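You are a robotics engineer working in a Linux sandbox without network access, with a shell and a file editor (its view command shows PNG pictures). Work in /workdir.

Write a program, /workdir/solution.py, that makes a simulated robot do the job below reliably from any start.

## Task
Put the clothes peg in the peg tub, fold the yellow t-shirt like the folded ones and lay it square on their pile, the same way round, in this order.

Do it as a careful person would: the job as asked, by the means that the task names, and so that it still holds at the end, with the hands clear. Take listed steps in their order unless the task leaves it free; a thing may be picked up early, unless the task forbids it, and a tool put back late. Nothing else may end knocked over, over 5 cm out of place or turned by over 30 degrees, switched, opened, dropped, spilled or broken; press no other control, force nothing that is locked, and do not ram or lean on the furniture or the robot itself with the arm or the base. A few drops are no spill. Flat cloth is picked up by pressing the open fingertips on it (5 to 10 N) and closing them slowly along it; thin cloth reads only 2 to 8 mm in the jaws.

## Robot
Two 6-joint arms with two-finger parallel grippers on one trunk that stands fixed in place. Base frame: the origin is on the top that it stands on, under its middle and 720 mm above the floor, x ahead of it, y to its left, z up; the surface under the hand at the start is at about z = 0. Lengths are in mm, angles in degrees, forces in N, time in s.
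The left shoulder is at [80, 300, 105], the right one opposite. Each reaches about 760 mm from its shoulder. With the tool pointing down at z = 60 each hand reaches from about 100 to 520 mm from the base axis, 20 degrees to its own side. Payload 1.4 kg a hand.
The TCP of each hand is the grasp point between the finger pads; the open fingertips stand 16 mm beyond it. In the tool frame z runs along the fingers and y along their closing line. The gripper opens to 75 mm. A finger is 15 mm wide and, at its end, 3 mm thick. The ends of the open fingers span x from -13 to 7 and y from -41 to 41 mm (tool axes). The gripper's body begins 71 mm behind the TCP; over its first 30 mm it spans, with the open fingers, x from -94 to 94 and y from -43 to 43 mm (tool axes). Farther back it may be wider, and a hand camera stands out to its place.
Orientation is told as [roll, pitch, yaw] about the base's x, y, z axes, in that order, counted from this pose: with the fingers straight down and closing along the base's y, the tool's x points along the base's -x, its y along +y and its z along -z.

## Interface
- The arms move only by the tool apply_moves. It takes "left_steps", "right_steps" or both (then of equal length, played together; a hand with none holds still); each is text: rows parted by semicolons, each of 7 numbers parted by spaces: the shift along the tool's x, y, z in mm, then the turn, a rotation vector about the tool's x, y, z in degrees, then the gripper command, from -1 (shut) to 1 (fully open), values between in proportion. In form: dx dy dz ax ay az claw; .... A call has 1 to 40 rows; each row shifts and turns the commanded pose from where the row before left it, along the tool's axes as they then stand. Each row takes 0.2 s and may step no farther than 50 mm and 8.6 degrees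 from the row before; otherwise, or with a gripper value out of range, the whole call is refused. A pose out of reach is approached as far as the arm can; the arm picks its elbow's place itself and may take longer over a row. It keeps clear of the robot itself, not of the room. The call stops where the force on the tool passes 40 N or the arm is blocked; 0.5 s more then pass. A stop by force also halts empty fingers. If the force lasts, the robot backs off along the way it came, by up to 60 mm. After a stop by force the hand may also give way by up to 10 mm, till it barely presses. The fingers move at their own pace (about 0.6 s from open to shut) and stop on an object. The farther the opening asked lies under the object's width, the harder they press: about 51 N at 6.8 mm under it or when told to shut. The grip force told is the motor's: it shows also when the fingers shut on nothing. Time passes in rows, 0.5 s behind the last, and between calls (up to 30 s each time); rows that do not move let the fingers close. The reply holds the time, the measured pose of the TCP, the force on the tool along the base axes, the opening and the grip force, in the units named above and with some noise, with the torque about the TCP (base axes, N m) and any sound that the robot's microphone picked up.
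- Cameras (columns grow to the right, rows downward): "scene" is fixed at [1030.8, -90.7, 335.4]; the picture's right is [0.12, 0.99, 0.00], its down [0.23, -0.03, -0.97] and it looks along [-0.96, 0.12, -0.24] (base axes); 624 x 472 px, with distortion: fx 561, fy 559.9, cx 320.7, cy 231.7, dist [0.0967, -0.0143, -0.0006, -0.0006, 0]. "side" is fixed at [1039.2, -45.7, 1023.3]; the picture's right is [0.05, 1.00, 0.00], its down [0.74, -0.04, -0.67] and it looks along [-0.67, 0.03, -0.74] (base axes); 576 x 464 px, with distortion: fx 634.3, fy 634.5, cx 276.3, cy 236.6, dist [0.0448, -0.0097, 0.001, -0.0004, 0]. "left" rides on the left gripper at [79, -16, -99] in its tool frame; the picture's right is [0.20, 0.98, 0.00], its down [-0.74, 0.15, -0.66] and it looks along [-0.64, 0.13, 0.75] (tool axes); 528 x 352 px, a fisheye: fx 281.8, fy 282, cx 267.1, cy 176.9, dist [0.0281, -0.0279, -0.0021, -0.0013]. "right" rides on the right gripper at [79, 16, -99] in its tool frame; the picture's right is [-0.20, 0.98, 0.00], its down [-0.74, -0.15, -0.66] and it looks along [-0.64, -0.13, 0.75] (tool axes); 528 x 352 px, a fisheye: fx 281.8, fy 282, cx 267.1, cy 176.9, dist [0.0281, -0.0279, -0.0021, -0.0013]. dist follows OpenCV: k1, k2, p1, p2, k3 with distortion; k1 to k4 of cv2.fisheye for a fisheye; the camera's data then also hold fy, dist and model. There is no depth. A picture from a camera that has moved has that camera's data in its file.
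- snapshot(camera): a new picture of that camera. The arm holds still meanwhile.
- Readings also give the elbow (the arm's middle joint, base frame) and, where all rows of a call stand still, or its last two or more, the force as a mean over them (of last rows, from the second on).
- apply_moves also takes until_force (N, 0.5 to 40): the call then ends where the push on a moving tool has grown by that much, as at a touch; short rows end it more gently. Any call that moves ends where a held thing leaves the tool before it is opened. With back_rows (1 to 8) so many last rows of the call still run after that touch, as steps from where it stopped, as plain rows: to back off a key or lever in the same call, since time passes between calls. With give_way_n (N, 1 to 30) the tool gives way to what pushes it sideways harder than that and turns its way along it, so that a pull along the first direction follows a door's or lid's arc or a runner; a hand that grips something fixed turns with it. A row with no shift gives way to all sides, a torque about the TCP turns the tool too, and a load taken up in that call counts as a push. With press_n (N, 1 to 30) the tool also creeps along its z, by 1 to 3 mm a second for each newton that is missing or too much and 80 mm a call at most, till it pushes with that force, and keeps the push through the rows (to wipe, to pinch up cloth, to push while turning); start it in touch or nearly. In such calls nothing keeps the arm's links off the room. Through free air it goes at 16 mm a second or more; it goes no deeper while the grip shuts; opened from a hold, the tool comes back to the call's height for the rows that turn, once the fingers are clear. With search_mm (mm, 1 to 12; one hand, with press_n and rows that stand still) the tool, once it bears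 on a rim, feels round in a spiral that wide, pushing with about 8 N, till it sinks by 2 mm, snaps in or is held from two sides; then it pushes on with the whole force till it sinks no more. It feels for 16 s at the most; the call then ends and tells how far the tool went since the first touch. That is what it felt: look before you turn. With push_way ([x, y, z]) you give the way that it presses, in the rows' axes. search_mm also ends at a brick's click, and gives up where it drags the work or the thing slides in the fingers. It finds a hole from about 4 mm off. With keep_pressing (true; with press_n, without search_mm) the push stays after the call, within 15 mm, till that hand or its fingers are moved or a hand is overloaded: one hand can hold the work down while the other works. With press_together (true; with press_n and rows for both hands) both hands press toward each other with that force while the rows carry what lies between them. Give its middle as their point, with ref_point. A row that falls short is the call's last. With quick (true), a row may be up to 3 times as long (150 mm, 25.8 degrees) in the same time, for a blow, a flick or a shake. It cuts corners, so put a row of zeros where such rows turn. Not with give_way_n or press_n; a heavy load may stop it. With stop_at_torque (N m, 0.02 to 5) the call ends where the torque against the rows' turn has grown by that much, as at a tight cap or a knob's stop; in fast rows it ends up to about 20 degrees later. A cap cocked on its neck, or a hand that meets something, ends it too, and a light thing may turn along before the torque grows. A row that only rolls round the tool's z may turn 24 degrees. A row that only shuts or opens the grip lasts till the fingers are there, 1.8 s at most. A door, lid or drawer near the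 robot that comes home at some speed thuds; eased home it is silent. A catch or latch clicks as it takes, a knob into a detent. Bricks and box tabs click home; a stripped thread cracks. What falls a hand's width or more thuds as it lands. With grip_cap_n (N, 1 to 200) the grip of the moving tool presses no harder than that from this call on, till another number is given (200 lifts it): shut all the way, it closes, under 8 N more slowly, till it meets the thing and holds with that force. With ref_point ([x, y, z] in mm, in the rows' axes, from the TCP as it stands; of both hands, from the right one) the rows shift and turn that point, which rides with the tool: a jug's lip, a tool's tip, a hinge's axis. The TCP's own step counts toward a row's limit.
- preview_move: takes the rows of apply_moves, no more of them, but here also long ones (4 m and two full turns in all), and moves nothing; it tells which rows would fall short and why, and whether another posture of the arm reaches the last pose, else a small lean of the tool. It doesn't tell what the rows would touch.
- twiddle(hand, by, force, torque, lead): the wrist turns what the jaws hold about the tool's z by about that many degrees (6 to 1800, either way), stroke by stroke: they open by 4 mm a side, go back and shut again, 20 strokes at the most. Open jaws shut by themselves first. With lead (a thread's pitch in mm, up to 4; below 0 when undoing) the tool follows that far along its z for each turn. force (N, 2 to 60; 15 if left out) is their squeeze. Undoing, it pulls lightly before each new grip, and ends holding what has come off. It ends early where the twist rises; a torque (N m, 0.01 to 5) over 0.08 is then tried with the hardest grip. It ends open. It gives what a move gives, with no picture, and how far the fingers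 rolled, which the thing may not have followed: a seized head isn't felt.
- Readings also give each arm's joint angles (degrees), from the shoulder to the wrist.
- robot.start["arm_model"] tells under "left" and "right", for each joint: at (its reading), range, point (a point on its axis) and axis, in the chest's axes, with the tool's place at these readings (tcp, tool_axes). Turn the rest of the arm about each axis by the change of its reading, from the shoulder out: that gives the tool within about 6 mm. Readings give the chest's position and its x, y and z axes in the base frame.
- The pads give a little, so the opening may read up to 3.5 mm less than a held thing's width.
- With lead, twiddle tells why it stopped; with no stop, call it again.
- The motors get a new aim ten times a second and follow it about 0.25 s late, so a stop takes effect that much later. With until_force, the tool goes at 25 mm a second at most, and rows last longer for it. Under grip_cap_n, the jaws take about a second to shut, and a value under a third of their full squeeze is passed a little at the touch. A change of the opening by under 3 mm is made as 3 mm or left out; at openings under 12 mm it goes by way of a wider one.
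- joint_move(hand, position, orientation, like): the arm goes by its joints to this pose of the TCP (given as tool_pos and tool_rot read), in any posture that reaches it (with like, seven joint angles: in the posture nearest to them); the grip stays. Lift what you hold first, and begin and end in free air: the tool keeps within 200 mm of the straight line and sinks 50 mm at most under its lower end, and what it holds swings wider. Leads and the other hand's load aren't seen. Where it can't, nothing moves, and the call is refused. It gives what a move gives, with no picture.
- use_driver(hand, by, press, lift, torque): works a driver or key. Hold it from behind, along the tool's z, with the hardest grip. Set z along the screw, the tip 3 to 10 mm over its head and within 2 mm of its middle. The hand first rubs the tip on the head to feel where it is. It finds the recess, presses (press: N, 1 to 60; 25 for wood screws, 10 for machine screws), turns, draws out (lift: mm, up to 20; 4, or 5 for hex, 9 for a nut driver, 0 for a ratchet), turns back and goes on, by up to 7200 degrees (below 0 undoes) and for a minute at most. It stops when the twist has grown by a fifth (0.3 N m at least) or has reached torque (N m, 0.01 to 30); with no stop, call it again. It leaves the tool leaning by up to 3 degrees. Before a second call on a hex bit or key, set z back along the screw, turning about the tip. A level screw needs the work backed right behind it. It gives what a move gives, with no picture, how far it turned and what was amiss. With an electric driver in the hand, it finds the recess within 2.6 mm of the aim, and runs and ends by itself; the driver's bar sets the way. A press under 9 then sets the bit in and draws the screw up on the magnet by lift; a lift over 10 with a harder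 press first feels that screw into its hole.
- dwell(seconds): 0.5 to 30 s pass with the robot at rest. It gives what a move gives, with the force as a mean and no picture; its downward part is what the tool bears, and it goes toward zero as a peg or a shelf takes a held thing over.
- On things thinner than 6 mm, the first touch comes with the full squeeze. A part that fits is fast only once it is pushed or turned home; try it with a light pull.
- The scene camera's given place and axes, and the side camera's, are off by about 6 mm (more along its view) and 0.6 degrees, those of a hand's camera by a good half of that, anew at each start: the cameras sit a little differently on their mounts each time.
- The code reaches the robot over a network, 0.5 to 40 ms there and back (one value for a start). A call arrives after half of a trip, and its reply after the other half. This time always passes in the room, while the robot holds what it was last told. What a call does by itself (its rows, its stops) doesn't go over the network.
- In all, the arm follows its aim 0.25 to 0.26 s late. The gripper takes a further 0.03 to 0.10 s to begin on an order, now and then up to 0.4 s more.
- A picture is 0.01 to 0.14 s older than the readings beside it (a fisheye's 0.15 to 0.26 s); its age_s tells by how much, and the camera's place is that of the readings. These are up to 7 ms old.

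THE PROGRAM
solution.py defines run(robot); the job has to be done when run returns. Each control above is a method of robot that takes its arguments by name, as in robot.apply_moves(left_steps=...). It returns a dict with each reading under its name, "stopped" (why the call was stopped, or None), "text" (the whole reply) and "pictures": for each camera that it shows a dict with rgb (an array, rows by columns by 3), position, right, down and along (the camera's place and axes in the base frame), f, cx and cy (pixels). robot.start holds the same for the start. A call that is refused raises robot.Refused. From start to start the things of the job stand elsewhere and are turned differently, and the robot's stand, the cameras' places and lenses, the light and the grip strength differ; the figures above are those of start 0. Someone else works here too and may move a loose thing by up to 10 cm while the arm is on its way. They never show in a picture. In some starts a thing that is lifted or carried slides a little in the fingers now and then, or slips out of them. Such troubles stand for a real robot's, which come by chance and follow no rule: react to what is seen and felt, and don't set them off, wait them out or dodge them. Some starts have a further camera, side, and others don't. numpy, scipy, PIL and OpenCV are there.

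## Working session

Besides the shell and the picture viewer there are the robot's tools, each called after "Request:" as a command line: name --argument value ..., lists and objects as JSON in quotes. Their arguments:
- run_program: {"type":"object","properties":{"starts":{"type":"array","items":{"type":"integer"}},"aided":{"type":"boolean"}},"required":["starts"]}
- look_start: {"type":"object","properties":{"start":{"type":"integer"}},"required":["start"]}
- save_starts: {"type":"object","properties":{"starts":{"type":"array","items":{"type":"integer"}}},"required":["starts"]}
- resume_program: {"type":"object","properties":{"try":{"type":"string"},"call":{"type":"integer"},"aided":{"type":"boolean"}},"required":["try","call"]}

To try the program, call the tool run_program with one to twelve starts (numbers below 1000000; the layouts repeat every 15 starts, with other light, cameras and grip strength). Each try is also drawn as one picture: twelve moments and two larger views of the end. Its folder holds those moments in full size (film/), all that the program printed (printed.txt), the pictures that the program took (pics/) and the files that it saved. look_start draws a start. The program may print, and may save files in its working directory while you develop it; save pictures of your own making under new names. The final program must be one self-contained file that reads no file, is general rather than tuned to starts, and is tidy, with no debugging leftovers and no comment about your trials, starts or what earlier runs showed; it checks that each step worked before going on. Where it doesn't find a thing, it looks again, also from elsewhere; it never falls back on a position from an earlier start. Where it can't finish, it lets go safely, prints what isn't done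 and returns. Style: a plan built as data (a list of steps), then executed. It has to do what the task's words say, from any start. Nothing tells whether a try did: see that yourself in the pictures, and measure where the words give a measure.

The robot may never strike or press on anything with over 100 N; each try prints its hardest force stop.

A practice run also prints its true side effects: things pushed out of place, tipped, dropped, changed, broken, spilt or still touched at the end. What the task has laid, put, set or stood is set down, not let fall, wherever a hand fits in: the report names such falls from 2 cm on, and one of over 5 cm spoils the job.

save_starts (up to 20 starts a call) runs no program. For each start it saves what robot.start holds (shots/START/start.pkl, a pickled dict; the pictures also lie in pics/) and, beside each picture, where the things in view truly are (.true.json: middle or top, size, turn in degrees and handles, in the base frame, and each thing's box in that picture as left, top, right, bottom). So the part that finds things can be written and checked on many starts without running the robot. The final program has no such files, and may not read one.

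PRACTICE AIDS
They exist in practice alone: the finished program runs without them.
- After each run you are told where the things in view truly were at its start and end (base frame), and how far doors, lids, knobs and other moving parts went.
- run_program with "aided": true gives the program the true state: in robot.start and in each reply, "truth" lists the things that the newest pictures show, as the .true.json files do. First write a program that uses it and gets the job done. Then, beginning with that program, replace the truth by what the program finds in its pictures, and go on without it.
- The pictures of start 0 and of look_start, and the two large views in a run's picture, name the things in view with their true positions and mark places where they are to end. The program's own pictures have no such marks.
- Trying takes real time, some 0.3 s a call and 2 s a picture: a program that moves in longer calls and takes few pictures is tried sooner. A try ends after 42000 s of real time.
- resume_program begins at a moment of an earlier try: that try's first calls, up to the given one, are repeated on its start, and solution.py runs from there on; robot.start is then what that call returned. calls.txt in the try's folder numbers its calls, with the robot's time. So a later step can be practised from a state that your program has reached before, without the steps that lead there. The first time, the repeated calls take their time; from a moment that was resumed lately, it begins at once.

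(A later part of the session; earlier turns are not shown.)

```bash
cd /workdir; ls dev/src; wc dev/src/*.py; cat dev/src/f_job.py dev/src/g_spread.py
```

```text
a_geo.py
b_hands.py
c_calib.py
d_vision.py
e_shirt.py
f_job.py
g_spread.py
h_fold.py
i_pile.py
j_plan.py
  301  1697 14190 dev/src/a_geo.py
  216  1257 10949 dev/src/b_hands.py
  124   795  6563 dev/src/c_calib.py
  177   909  7664 dev/src/d_vision.py
   98   621  5312 dev/src/e_shirt.py
  301  1804 14974 dev/src/f_job.py
  265  1699 12397 dev/src/g_spread.py
   98   745  5402 dev/src/h_fold.py
  271  1795 14190 dev/src/i_pile.py
   79   367  3144 dev/src/j_plan.py
 1930 11689 94785 total


# ---------------------------------------------------------------- the job

SIDE = dict(left=1, right=-1)
# Joint readings, alike for both arms.
LOOK = np.array([-15, -12, 93, 74, 31, 78.0])
ASIDE = np.array([-40, -20, 70, 70, 90, 0.0])
SURVEY = ([-4, 13, 39, 36, 34, -103], [20, 28, 30, 80, 94, -107], [17, 10, 79, 83, 99, -88], [60, -29, 120, 72, 146, -109],
          [52, -36, 84, 59, 124, 110], [-55, -32, 74, 82, 91, 106], [-4, 30, 65, 81, 49, 96], LOOK)
FAST = dict(quick=True, speed=500)
BRISK = dict(quick=True, speed=300)
BED = Box(np.array([55.0, 0.0]), 0.0, np.zeros(2))  # where the shirt is spread: a frame at its hem
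HELD, FIRM = 0.25, 1.75  # mm between the jaws that tell of cloth, and of a whole ridge of it


@dataclass
class Kind:
    """How a loose thing is told in the pictures."""
    name: str
    find: object
    colour: tuple
    level: float


PEG = Kind("clothes peg", find_peg, RED, PEG_HEIGHT / 2)
TUB = Kind("peg tub", find_tub, GREEN, TUB_HEIGHT)


@dataclass
class Nip:
    """A pinch at an edge: one finger stands on the cloth, the other sweeps the edge up to it."""
    edge: np.ndarray
    inward: float
    heading: float  # of the ridge between the jaws, at right angles to `inward`
    depth: float = 26.0
    thick: float = 3.0
    level: float = 0.0  # of what the cloth lies on
    swing: float = 0.0  # how much farther the hand leans out as it shuts, to leave room for the other one

    @property
    def opening(self):
        return self.depth + 14


class Robot:
    """What the hands can do, and what they have seen."""

    def __init__(self, robot):
        self.hands = Hands(robot)
        self.pictures = []
        self.table = self.pile = self.pile_home = self.tub = self.tub_home = None
        self.pile_top = 0.0  # without the shirt
        self.lays = 0  # how often the shirt has been taken up to spread it
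        self.shirt = None  # the spread shirt: a frame at its hem
        self.slack = 0.0  # how much of its length lies in loose waves at the hem
        self.pack = None  # the folded shirt on the table
        self.under = 0.0  # the length of its lower half
        self.badge = self.print_at = BADGE  # where the print lies on top of the pile, and on the folded shirt

    def go(self, holding=(), **options):
        """Moves the hands named in the options; those in `holding` have to hold cloth after it."""
        ways = {hand: options.pop(hand) for hand in HANDS if hand in options}
        if not self.hands.move(ways, **options):
            near = all(last.tip is not None and norm(self.hands.tip(hand) - last.tip) < 30 for hand, (*_, last) in ways.items())
            if self.hands.reading["stopped"] or not near:
                raise Trouble(f"a move was cut short ({self.hands.reading['stopped'] or 'out of reach'})")
        if options.get("fine") and not options.get("touching"):
            for hand, listed in ways.items():
                if self.hands.tip(hand)[2] > listed[-1].tip[2] + 12:
                    raise Trouble(f"something is in the way of the {hand} hand")
        for hand in holding:
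            if self.hands.opening(hand) < HELD:
                raise Trouble(f"the {hand} hand holds no cloth")

    def go_both(self, pairs, **options):
        self.go(**dict(zip(HANDS, zip(*pairs))), **options)

    def view(self, hand, spot, height, offset=(0.0, 0.0), opening=None):
        joints = self.hands.vantage(hand, spot, height, self.table, offset,
                                    self.hands.aperture[hand] if opening is None else opening)
        self.go(**{hand: [Way(joints=joints, opening=opening)]}, rest=1, **FAST)
        return self.hands.picture(hand)

    def overlook(self):
        self.go(**{hand: [Way(joints=LOOK, opening=OPEN)] for hand in HANDS}, rest=1, **FAST)
        return [self.hands.picture(hand) for hand in HANDS]

    def cloth(self, z=3.0):
        """The shirt's silhouette; where the usual look doesn't show it, the hands look at the table's ends."""
        pictures = self.overlook()
        for hand, side in SIDE.items():
            if not silhouettes(pictures, self.table, self.pile, z)[0]:
                pictures += [self.view(hand, np.array([300, side * 380, 0]), 450)]
        return Cloth(pictures, self.table, self.pile, z)

    def clearance(self, xy):
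        """How much room the tub and the pile leave to the fingers."""
        return np.minimum(self.tub.outside(xy), self.pile.outside(xy) + 10)

    def stance(self, hand, nip):
        """The heading, tilt and lean for a nip that the arm reaches with its elbow well bent."""
        arm, side = self.hands.arms[hand], np.sign(wrap(nip.inward - nip.heading))
        turned, tilt, off = (a.ravel() for a in np.meshgrid(np.r_[-60:61:5.0], np.r_[-20:56:2.5], np.r_[-6:25:3.0]))
        lean = bearing([nip.opening, nip.thick]) + off
        tools = tool_axes(nip.heading + turned, tilt, side * lean)
        cost = np.abs(turned) + turned ** 2 / 40 + 0.4 * np.abs(tilt) + np.maximum(2.5 * off, -4 * off)
        for z in 0, 70:
            joints, margin = arm.inverse(at_height(nip.edge, nip.level + z) - tools @ TIP, tools)
            cost += 30 * np.maximum(MARGIN + 2 - margin, 0) + 4 * np.maximum(42 - joints[:, 2] - arm.crook, 0)
        best = cost.argmin()
        return nip.heading + turned[best], tilt[best], side * lean[best]

    def nip(self, force=7.0, **nips):
        """Takes hold of the cloth's edge with one hand or both; gives each hand's heading and tilt."""
        if any(self.clearance(nip.edge) < 35 for nip in nips.values() if not nip.level):
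            raise Trouble("the cloth lies too close to the tub or the pile")
        stances = {hand: self.stance(hand, nip) for hand, nip in nips.items()}

        def ways(*stages):
            listed = {}
            for hand, nip in nips.items():
                (heading, tilt, lean), side = stances[hand], np.sign(wrap(nip.inward - nip.heading))
                listed[hand] = []
                for z, opening, more in stages:
                    tool, opening = tool_axes(heading, tilt, lean + side * nip.swing * bool(opening)), opening or nip.opening
                    xy = nip.edge + unit(heading + side * 90) * (nip.depth - opening / 2 - 2)
                    listed[hand].append(Way(at_height(xy, nip.level + z + dip(tool, opening)), tool, opening, **more))
            return listed

        z, sweep = -1, int(np.ceil(max(nip.opening for nip in nips.values()) / 17))
        self.go(**ways((120, None, {}), (75, None, {})), **FAST)
        self.go(**ways((38, None, {})))
        for enough in FIRM, FIRM, HELD:
            self.go(**ways((15, None, {})), fine=True)
            swept = self.hands.move(ways((z + 2, None, dict(press=force - 1, rows=2)), (z, 12, dict(press=force, rows=sweep)),
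                                         (z - 1, 4, dict(press=force))), fine=True, touching=True)
            nips = {hand: replace(nip, edge=nip.edge + 12 * swept * unit(nip.inward))
                    for hand, nip in nips.items() if not (swept and self.hands.opening(hand) > enough)}
            if not nips:
                return {hand: stance[:2] for hand, stance in stances.items()}
            z += -3 if swept else 3
            self.go(**{hand: [self.hands.shifted(hand, [0, 0, 6], opening=max(30, self.hands.opening(hand)), rows=2), listed[0]]
                       for hand, listed in ways((35, None, {})).items()}, speed=150)
        raise Trouble(f"the {min(nips)} hand caught no cloth")

    def let_go(self, hands=HANDS, away=(0.0, 0.0), opening=32.0, up=90.0):
        self.go(**{hand: [Way(opening=opening), self.hands.shifted(hand, at_height(np.multiply(away, [1, SIDE[hand]]), up))]
                   for hand in hands}, **BRISK)

    def recover(self):
        """Sets down on the table whatever the hands still hold, lets go and lifts them clear."""
        hands, ways = self.hands, {}
        for hand in HANDS:
            tip = hands.tip(hand)
            if HELD < hands.opening(hand) < 30 and tip[2] > 45 and self.pile:
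                xy = np.array([np.clip(tip[0], 240, 360), np.clip(tip[1], -200, min(200, pile_edge(self) - 120))])
                ways[hand] = [hands.aloft(hand, xy, z, 0) for z in (max(tip[2], 140), 45)]
        if ways:
            hands.move(ways, **BRISK)
        for hand in HANDS:
            up = max(0, 150 - hands.tip(hand)[2])
            hands.move({hand: [Way(opening=max(45, hands.opening(hand))), hands.shifted(hand, [0, 0, up])]}, grip_cap_n=200)


def look_round(job):
    """Checks the arms against their cameras and finds the table."""
    hands, pictures = job.hands, []
    job.go(**{hand: [hands.shifted(hand, [0, 0, 130])] for hand in HANDS})
    for joints in SURVEY:
        job.go(left=[Way(joints=joints)], right=[Way(joints=joints)], rest=2, **FAST)
        pictures += [hands.picture(hand) for hand in HANDS]
    calibrate(hands.arms, pictures)
    job.table = find_table(pictures)
    job.pictures = pictures


def look_at_pile(job, rough):
    """Whether a closer look shows a rectangle with a print there; that is the top of the pile."""
    spot = at_height(rough.middle, rough.top)
    pictures = [job.view("left", spot, 380, offset) for offset in ((90, -150), (0, 0))]
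    calibrate(job.hands.arms, job.pictures + pictures)
    for pile, fill in find_piles(pictures, job.table, level_of(pictures, rough)):
        badge = find_badge(pile.outside(GRID) < -25, coloured(pictures[1:], YELLOW, pile.top)[1])
        if fill > 0.76 and norm(pile.middle - rough.middle) < 130 and badge is not None and norm(pile.local(badge) - BADGE) < 40:
            job.pile, job.pile_top = pile, pile.top
            return True
    return False


def find_the_pile(job):
    for rough, _ in find_piles(job.pictures, job.table, 40.0):
        if look_at_pile(job, rough):
            job.go(left=[Way(joints=LOOK)], **FAST)
            return
    raise Trouble("the pile of folded t-shirts isn't to be seen")


def spot(job, kind, rough):
    """Looks at a thing from above, first where it is thought to be, then over the rest of the table."""
    spots = [] if rough is None else [(rough.middle, 280)]
    for xy, height in spots + [((300, y), 450) for y in (-200, -400, 0)]:
        found = kind.find([job.view("right", at_height(xy, 0), height)], job.table)
        if found and norm(found.middle - xy) > 45:
            found = kind.find([job.view("right", at_height(found.middle, 0), 280)], job.table)
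        if found:
            return found
    raise Trouble(f"the {kind.name} isn't to be seen")


def hover(job, kind, thing, ways):
    """Brings the right hand over a thing, and follows it if it has been moved meanwhile; gives its place."""
    for _ in range(4):
        job.go(right=ways(thing), rest=1, **FAST)
        if lies_in(job.hands.picture("right"), job.table, thing, kind.colour, kind.level):
            return thing
        thing = spot(job, kind, thing)
    raise Trouble(f"the {kind.name} isn't where it was seen")


def handy(job, hand, xy, heading, period):
    """The heading, of those that are as good, that suits the wrist best."""
    azimuth = job.hands.arms[hand].azimuth(xy)
    return azimuth + wrap(heading - azimuth, period)


def peg_in_tub(job, rough):
    """Finds the tub anew, and tells whether the peg lies in it."""
    job.tub = spot(job, TUB, rough)
    return lies_in(job.hands.picture("right"), job.table, replace(job.tub, size=job.tub.size - 20), RED, PEG.level)


def put_peg_in_tub(job):
    hands = job.hands

    def over(box, period, z, opening=None):
        tool = tool_axes(handy(job, "right", box.middle, box.heading, period))
        tool = hands.arms["right"].within_reach(at_height(box.middle, 60), tool)[1]
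        return Way(at_height(box.middle, z + dip(tool, 45)), tool, opening)

    job.go(right=[Way(opening=OPEN)], grip_cap_n=200)
    if peg_in_tub(job, job.tub or find_tub(job.pictures, job.table)):
        return
    peg = spot(job, PEG, find_peg(job.pictures, job.table))
    peg = hover(job, PEG, peg, lambda peg: [over(peg, 180, z, 60) for z in (130, 65)])
    job.go(right=[over(peg, 180, 35)])
    job.go(right=[over(peg, 180, 3)], fine=True, speed=120)
    job.go(right=[Way(opening=0)], grip_cap_n=15, touching=True)
    job.go(right=[hands.shifted("right", [0, 0, 110])])
    tub = hover(job, TUB, spot(job, TUB, job.tub), lambda tub: [over(tub, 90, 120)])
    if hands.opening("right") < 4:
        raise Trouble("the clothes peg isn't in the hand")
    job.go(right=[over(tub, 90, 75)])
    job.go(right=[over(tub, 90, 8)], fine=True, speed=120)
    job.go(right=[Way(opening=42), over(tub, 90, 110), Way(opening=OPEN)], grip_cap_n=200)
    if not peg_in_tub(job, tub):
        raise Trouble("the clothes peg isn't in the tub")


def carry_tub(job, goal):
    """Carries the tub by a wall, and sets it down on a goal."""
    hands, hand, tub = job.hands, "right", job.tub
    goal, arm = goal.facing(tub.heading), hands.arms[hand]

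    def grip(box, wall, flip, z, **more):
        return way(box.middle + (tub.size.mean() / 2 - 2) * unit(box.heading + wall), z, box.heading + wall + flip, **more)

    def ease(choice):
        ways = [grip(box, *choice, 45) for box in (tub, goal)]
        joints, margin = arm.inverse(np.array([w.tip - w.tool @ TIP for w in ways]), np.array([w.tool for w in ways]))
        return min(margin.min(), 25) - np.abs(joints[:, 5]).max() / 20

    choice = max(((wall, flip) for wall in (0, 90, 180, 270) for flip in (90, -90)), key=ease)
    tub = hover(job, TUB, tub, lambda found: [grip(found.facing(tub.heading), *choice, 125, opening=36)]).facing(tub.heading)
    job.tub_home = job.tub_home or tub
    job.go(**{hand: [grip(tub, *choice, 75)]})
    job.go(**{hand: [grip(tub, *choice, 28)]}, fine=True, speed=120)
    job.go(**{hand: [Way(opening=0)]}, grip_cap_n=25, touching=True)
    if hands.opening(hand) < HELD:
        raise Trouble("the peg tub isn't in the hand")
    job.go(**{hand: [grip(tub, *choice, 42), grip(goal, *choice, 42)]}, speed=150)
    job.go(**{hand: [grip(goal, *choice, 27)]}, speed=80, fine=True, touching=True)
    job.go(**{hand: [Way(opening=30), grip(goal, *choice, 130), Way(opening=OPEN)]}, grip_cap_n=200)
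    if not peg_in_tub(job, goal):
        raise Trouble("the clothes peg isn't in the tub")
    if norm(job.tub.middle - goal.middle) > 20 or abs(wrap(job.tub.heading - goal.heading, 90)) > 15:
        raise Trouble("the peg tub doesn't stand where it should")


def make_room(job):
    """Sets the tub aside, in the table's front right corner."""
    corner = replace(job.table, middle=job.table.corners(-62)[1])
    if norm(job.tub.middle - corner.middle) > 25:
        carry_tub(job, corner)


def put_tub_back(job):
    if job.tub_home:
        job.tub = spot(job, TUB, job.tub)
        if norm(job.tub.middle - job.tub_home.middle) > 15 or abs(wrap(job.tub.heading - job.tub_home.heading, 90)) > 10:
            carry_tub(job, job.tub_home)


# ---------------------------------------------------------------- spreading the shirt

HELD_AT = 25.0  # from the hem to where a nip at its corner holds
MOST_LAYS = 45
COLUMN = 146.0  # how far the fingertips keep from the axis of their arm's column
CREASE, HEM_CREASE = 100.0, 114.0  # from the middle line to where the sleeves and the hem's corners are folded in


def front(job, y=0.0):
    """The x of the table's front edge."""
    return np.interp(y, *job.table.corners()[1:3].T[::-1])


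def table_end(job, frame, across=0.0):
    """How far along a frame the table reaches."""
    x, y = frame.point(0, across)
    return (front(job, y) - x) / unit(frame.heading)[0]


def pile_edge(job):
    """The y at which the pile begins."""
    return job.pile.corners()[:, 1].min()


def other(hand):
    return HANDS[1 - HANDS.index(hand)]


def cramped(job, xy):
    """By how much the tub, the pile and the table's edge leave too little room for a nip at some points."""
    return np.maximum(45 - job.clearance(xy), 0) + np.maximum(xy[:, 0] + 25 - front(job, xy[:, 1]), 0)


def corner_nip(job, hand, cloth, corner, depth=38.0, thick=3.0):
    corner = cloth.rim[(np.linalg.norm(cloth.rim - corner, axis=1) + 10 * cramped(job, cloth.rim)).argmin()]
    inward = bearing(cloth.around(corner, 55) - corner)
    return Nip(corner, inward, handy(job, hand, corner, inward + 90, 180), depth, thick)


def take_up(job, **nips):
    """Nips the shirt and lifts it a little."""
    hands, stances = job.hands, job.nip(**nips)
    job.go(**{hand: [hands.aloft(hand, hands.tip(hand), 120, stances[hand][0])] for hand in nips}, holding=nips, **BRISK)


def fetch_corner(job, hand, cloth, corner):
    """One hand draws a corner to where the other one reaches it."""
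    hands, goal = job.hands, np.array([min(390, front(job) - 70), -SIDE[hand] * 60])
    take_up(job, **{hand: corner_nip(job, hand, cloth, corner)})
    path = (goal + [-30, SIDE[hand] * 110], 170), (goal, 20)
    job.go(**{hand: [hands.aloft(hand, xy, z, hands.heading(hand)) for xy, z in path]}, holding=[hand], **BRISK)
    job.let_go([hand], away=(0, -20), opening=45)
    cloth = job.cloth()
    tips = cloth.tips()
    return cloth, tips[np.linalg.norm(tips - goal, axis=1).argmin()]


def take_far_end(job, holder):
    """One hand draws the shirt out into a band; the other one takes the band's end."""
    hands, side, taker = job.hands, SIDE[holder], other(holder)
    x, first = min(310, front(job) - 140), min(-side * 130, pile_edge(job) - 110)
    last = min(290, pile_edge(job)) if side > 0 else first - 390
    path = (first + side * 70, 380), (first, 590), (first + side * 80, 520), (last, 600 - 0.9 * abs(last - first))
    job.go(**{holder: [hands.aloft(holder, (x, y), z, -side * 30) for y, z in path]}, holding=[holder], **BRISK)
    pictures = []
    for y in first + side * np.array([50, 220]):
        pictures.append(job.view(taker, np.array([x, y, 0]), 380, (0, -side * 50)))
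        if patches(coloured(pictures, YELLOW, 3.0, job.pile)[0], 15000):
            break
    band = Cloth(pictures, job.table, job.pile)
    take_up(job, **{taker: corner_nip(job, taker, band, band.outermost(-side * 115), 30)})


def level_pair(job, frame, along, z, span, turned=0.0):
    """Waypoints for both hands abreast; a hand that passes its arm's column keeps clear of it."""
    pair = []
    for hand, side in SIDE.items():
        ahead, beside = frame.local(job.hands.arms[hand].base) - [along, 0]
        out = min(span / 2, side * beside - np.sqrt(COLUMN ** 2 - ahead ** 2)) if abs(ahead) < COLUMN else span / 2
        pair.append(job.hands.aloft(hand, frame.point(along, side * out), z, frame.heading - side * turned))
    return pair


def stretch(job, frame, along, z, turned, step, give):
    """Draws the hands apart till the cloth holds them back; gives the span at which it is just taut."""
    hands = job.hands
    span = min(norm(hands.tip("left") - hands.tip("right")), 440)
    job.go_both([level_pair(job, frame, 330, 320, span - 20, turned), level_pair(job, frame, along, z, span - 10, turned)],
                holding=HANDS, **BRISK)
    for span in np.r_[span + step:640:step]:
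        job.go_both([level_pair(job, frame, along, z, span, turned)], holding=HANDS, touching=True, speed=150)
        got = norm(hands.tip("left") - hands.tip("right"))
        if span - got > give:
            break
    return got - give / 3


def brink(job, frame):
    """How far along a frame the shirt hangs clear of the table."""
    return min(500, table_end(job, frame) + 20)


def draw_on(job, frame, span, length, end, far, turns, dragged):
    """Hangs the shirt beyond the table's front edge and draws it on, till the hands are at `end` along the frame.

    Its lower end, `length` under the hands, is dragged some way and comes to lie at `far`."""
    start = brink(job, frame)
    alongs = np.linspace(start - 100, end, 7)
    path = [(start, length + 55), (start, start + length - far - dragged),
            *zip(alongs, np.maximum(alongs + length - far - (dragged - 25) * np.linspace(0.8, 0, 7), 14)), (end, 14)]
    job.go_both([level_pair(job, frame, along, z, span, np.interp(along, [end + 85, start], turns[::-1])) for along, z in path],
                holding=HANDS, quick=True, speed=220)


def ends_frame(job):
    """The line on which a shirt that is held by two ends clears the pile."""
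    return replace(BED, middle=BED.point(0, min(25, pile_edge(job) - 305)))


def span_of_ends(job):
    return stretch(job, ends_frame(job), 295, 420, 0, 30, 26)


def lay_by_ends(job, span, holder):
    """Lays down the shirt that hangs by two ends; if these lie too close together, `holder` takes another one first."""
    frame, base = ends_frame(job), job.hands.arms["left"].base
    if span < 460:
        job.go(**{holder: [Way(opening=OPEN), Way(), Way(joints=ASIDE)]}, **FAST)
        take_far_end(job, other(holder))
        span = span_of_ends(job)
    beside_base = min(abs(base[1] - span / 2 - side * frame.middle[1]) for side in (1, -1))
    end = max(base[0] - BED.middle[0] + np.sqrt(max(185 ** 2 - beside_base ** 2, 0)), 15)
    draw_on(job, frame, span, 370, end, table_end(job, frame) - 30, (0, 0), 50)
    job.let_go(away=(-5, 5), opening=36)
    return "ends"


def lay_from_heap(job, cloth, holder, misses):
    """One hand takes a corner on the right, another one after each miss; the other hand takes the end that then trails."""
    corner = cloth.outermost(-90 + (0, -40, 40)[misses % 3], 1)
    if job.hands.arms[holder].radius(corner) > 540:
        cloth, corner = fetch_corner(job, other(holder), cloth, corner)
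    job.go(**{other(holder): [Way(joints=ASIDE)]}, **FAST)
    take_up(job, **{holder: corner_nip(job, holder, cloth, corner, *((38, 3), (52, 12))[misses % 2])})
    take_far_end(job, holder)
    return lay_by_ends(job, span_of_ends(job), holder)


def take_corners(job, cloth, corners):
    corners = sorted(corners, key=lambda xy: -xy[1])
    take_up(job, **{hand: corner_nip(job, hand, cloth, corner, 34) for hand, corner in zip(HANDS, corners)})


def lay_by_corners(job):
    """Lays down the shirt that hangs by two corners; their span tells whether they are the hem's."""
    span = span_of_ends(job)
    return lay_by_hem(job) if 285 < span < 365 else lay_by_ends(job, span, "left")


def lay_by_hem(job):
    """Lays down the shirt that hangs by its hem, with the collar away from the robot, and folds the corners in.

    What the table is too short for comes to lie in waves at the hem."""
    hands, length = job.hands, LENGTH + 10 - HELD_AT
    span = stretch(job, BED, brink(job, BED), length + 50, 95, 15, 15)
    if span > 360:
        return lay_by_ends(job, span_of_ends(job), "left")
    job.slack = max(length - 10 - table_end(job, BED), 0)
    draw_on(job, BED, span, length, 15, 15 + length - job.slack, (95, 150), 110)
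    held_at = HELD_AT + job.slack
    job.shirt = replace(BED, middle=(hands.tip("left") + hands.tip("right"))[:2] / 2 - [held_at, 0])
    for hand in HANDS:
        turn_in_corner(job, hand, held_at, span / 2)
    return "hem"


def turn_in_corner(job, hand, along, out):
    """A hand takes the corner that it holds over the crease, slantwise, so as not to pull at the sleeve."""
    frame, radius, side = job.shirt, out - HEM_CREASE, SIDE[hand]

    def at(angle, z, beyond=0.0, **more):
        share = angle / 180
        xy = frame.point(along + 18 * share, side * (HEM_CREASE + radius * unit(angle)[0] - beyond))
        tool = swung(swung(tool_axes(-side * (150 + 25 * share)), -side * 90, 25 * share), 180, 15 * share)
        return Way(at_height(xy, z), turn_z(frame.heading) @ tool, **more)

    job.go(**{hand: [at(45, 12 + 0.55 * radius), at(90, 12 + 0.85 * radius), at(135, 16 + 0.55 * radius), at(180, 22)]},
           holding=[hand], speed=150)
    job.go(**{hand: [at(180, 20, opening=24), at(180, 24, 8), at(180, 85, 5), way((240, side * 190), 190, -side * 120)]}, **BRISK)


def follow(job, cloth):
    """Brings the shirt's frame up to date by its neck; tells whether that shows where it should."""
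    frame, collar, misfit = cloth.collar(job.shirt)
    found = misfit < 5 and -38 < collar - LENGTH < 28 + job.slack and abs(frame.heading) < 8.5
    if found:
        job.shirt = replace(frame, middle=frame.point(collar - LENGTH, 0))
    return found


def lies_spread(job, cloth):
    """Whether the shirt lies with its back up, at its full length and width, and with both shoulders out."""
    if cloth.face < 0 or not follow(job, cloth):
        return False
    frame = job.shirt
    return all(side * frame.local(cloth.crossing(frame.point(LENGTH - down, 0), frame.heading + side * 90))[1] > 135
               for down in (70, 140, 210) for side in (1, -1))


def partners(cloth):
    """After a lay by two ends: one of them and a loose corner, which most likely are both the hem's or both the sleeves'.

    A free corner of the hem shows as a point with a straight edge to the nearer end. A free sleeve
    is slim and lies far from the other one, which makes the fuller end."""
    ends = [cloth.outermost(toward, 1) for toward in (-100, 100)]
    line = replace(BED, middle=np.mean(ends, 0), heading=bearing(ends[1] - ends[0]) - 90)
    tips = [tip for tip in cloth.tips() if line.local(tip)[0] > 55 and min(norm(tip - end) for end in ends) > 90]
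    if not tips:
        return None
    point = max(tips, key=lambda tip: line.local(tip)[0])
    near, far = sorted(ends, key=lambda end: norm(end - point))
    crooked = np.abs(sample(cloth.depth, np.linspace(point, 0.3 * point + 0.7 * near, 15))).mean()
    if 230 < norm(near - point) < min(340, norm(far - point) - 40) and crooked < 24 and cloth.filling(point, 100) < 0.31:
        return point, near

    def like_sleeves(pair):
        tip, end = pair
        return norm(tip - end) + 0.7 * line.local(tip)[0] + 800 * cloth.filling(end, 110) - 700 * cloth.filling(tip, 100)

    return max(product(tips, ends), key=like_sleeves)


def next_lay(job, cloth, laid, misses):
    """Takes the shirt up in the way that suits how it lies, and lays it down; tells by what it was held."""
    hem = cloth.hem()
    if hem and misses < 2:
        take_corners(job, cloth, hem.point(0, np.array([-0.5, 0.5]) * hem.size[1]))
        return lay_by_hem(job)
    shoulders = [cloth.outermost(toward, 1) for toward in (70, -70)]
    corners = partners(cloth) if laid == "ends" else shoulders if laid == "hem" and cloth.face > 0 else None
    if corners and misses < 2:
        take_corners(job, cloth, corners)
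        return lay_by_corners(job)
    return lay_from_heap(job, cloth, "left" if laid == "hem" and not misses else "right", misses)


def spread_shirt(job):
    """A lay by two ends frees the hem; a lay by the hem spreads the rest."""
    laid, misses, before = None, 0, None
    while job.lays < MOST_LAYS:
        cloth = job.cloth()
        if misses and (cloth.mask ^ before).sum() > 0.25 * before.sum():
            laid = None
        if laid == "hem" and lies_spread(job, cloth):
            return
        job.lays += 1
        try:
            laid, misses = next_lay(job, cloth, laid, misses), 0
        except Trouble as trouble:
            print(f"The t-shirt is taken up anew: {trouble}.")
            misses, before = misses + 1, cloth.mask
            job.recover()
    raise Trouble("the t-shirt doesn't lie spread out")
```

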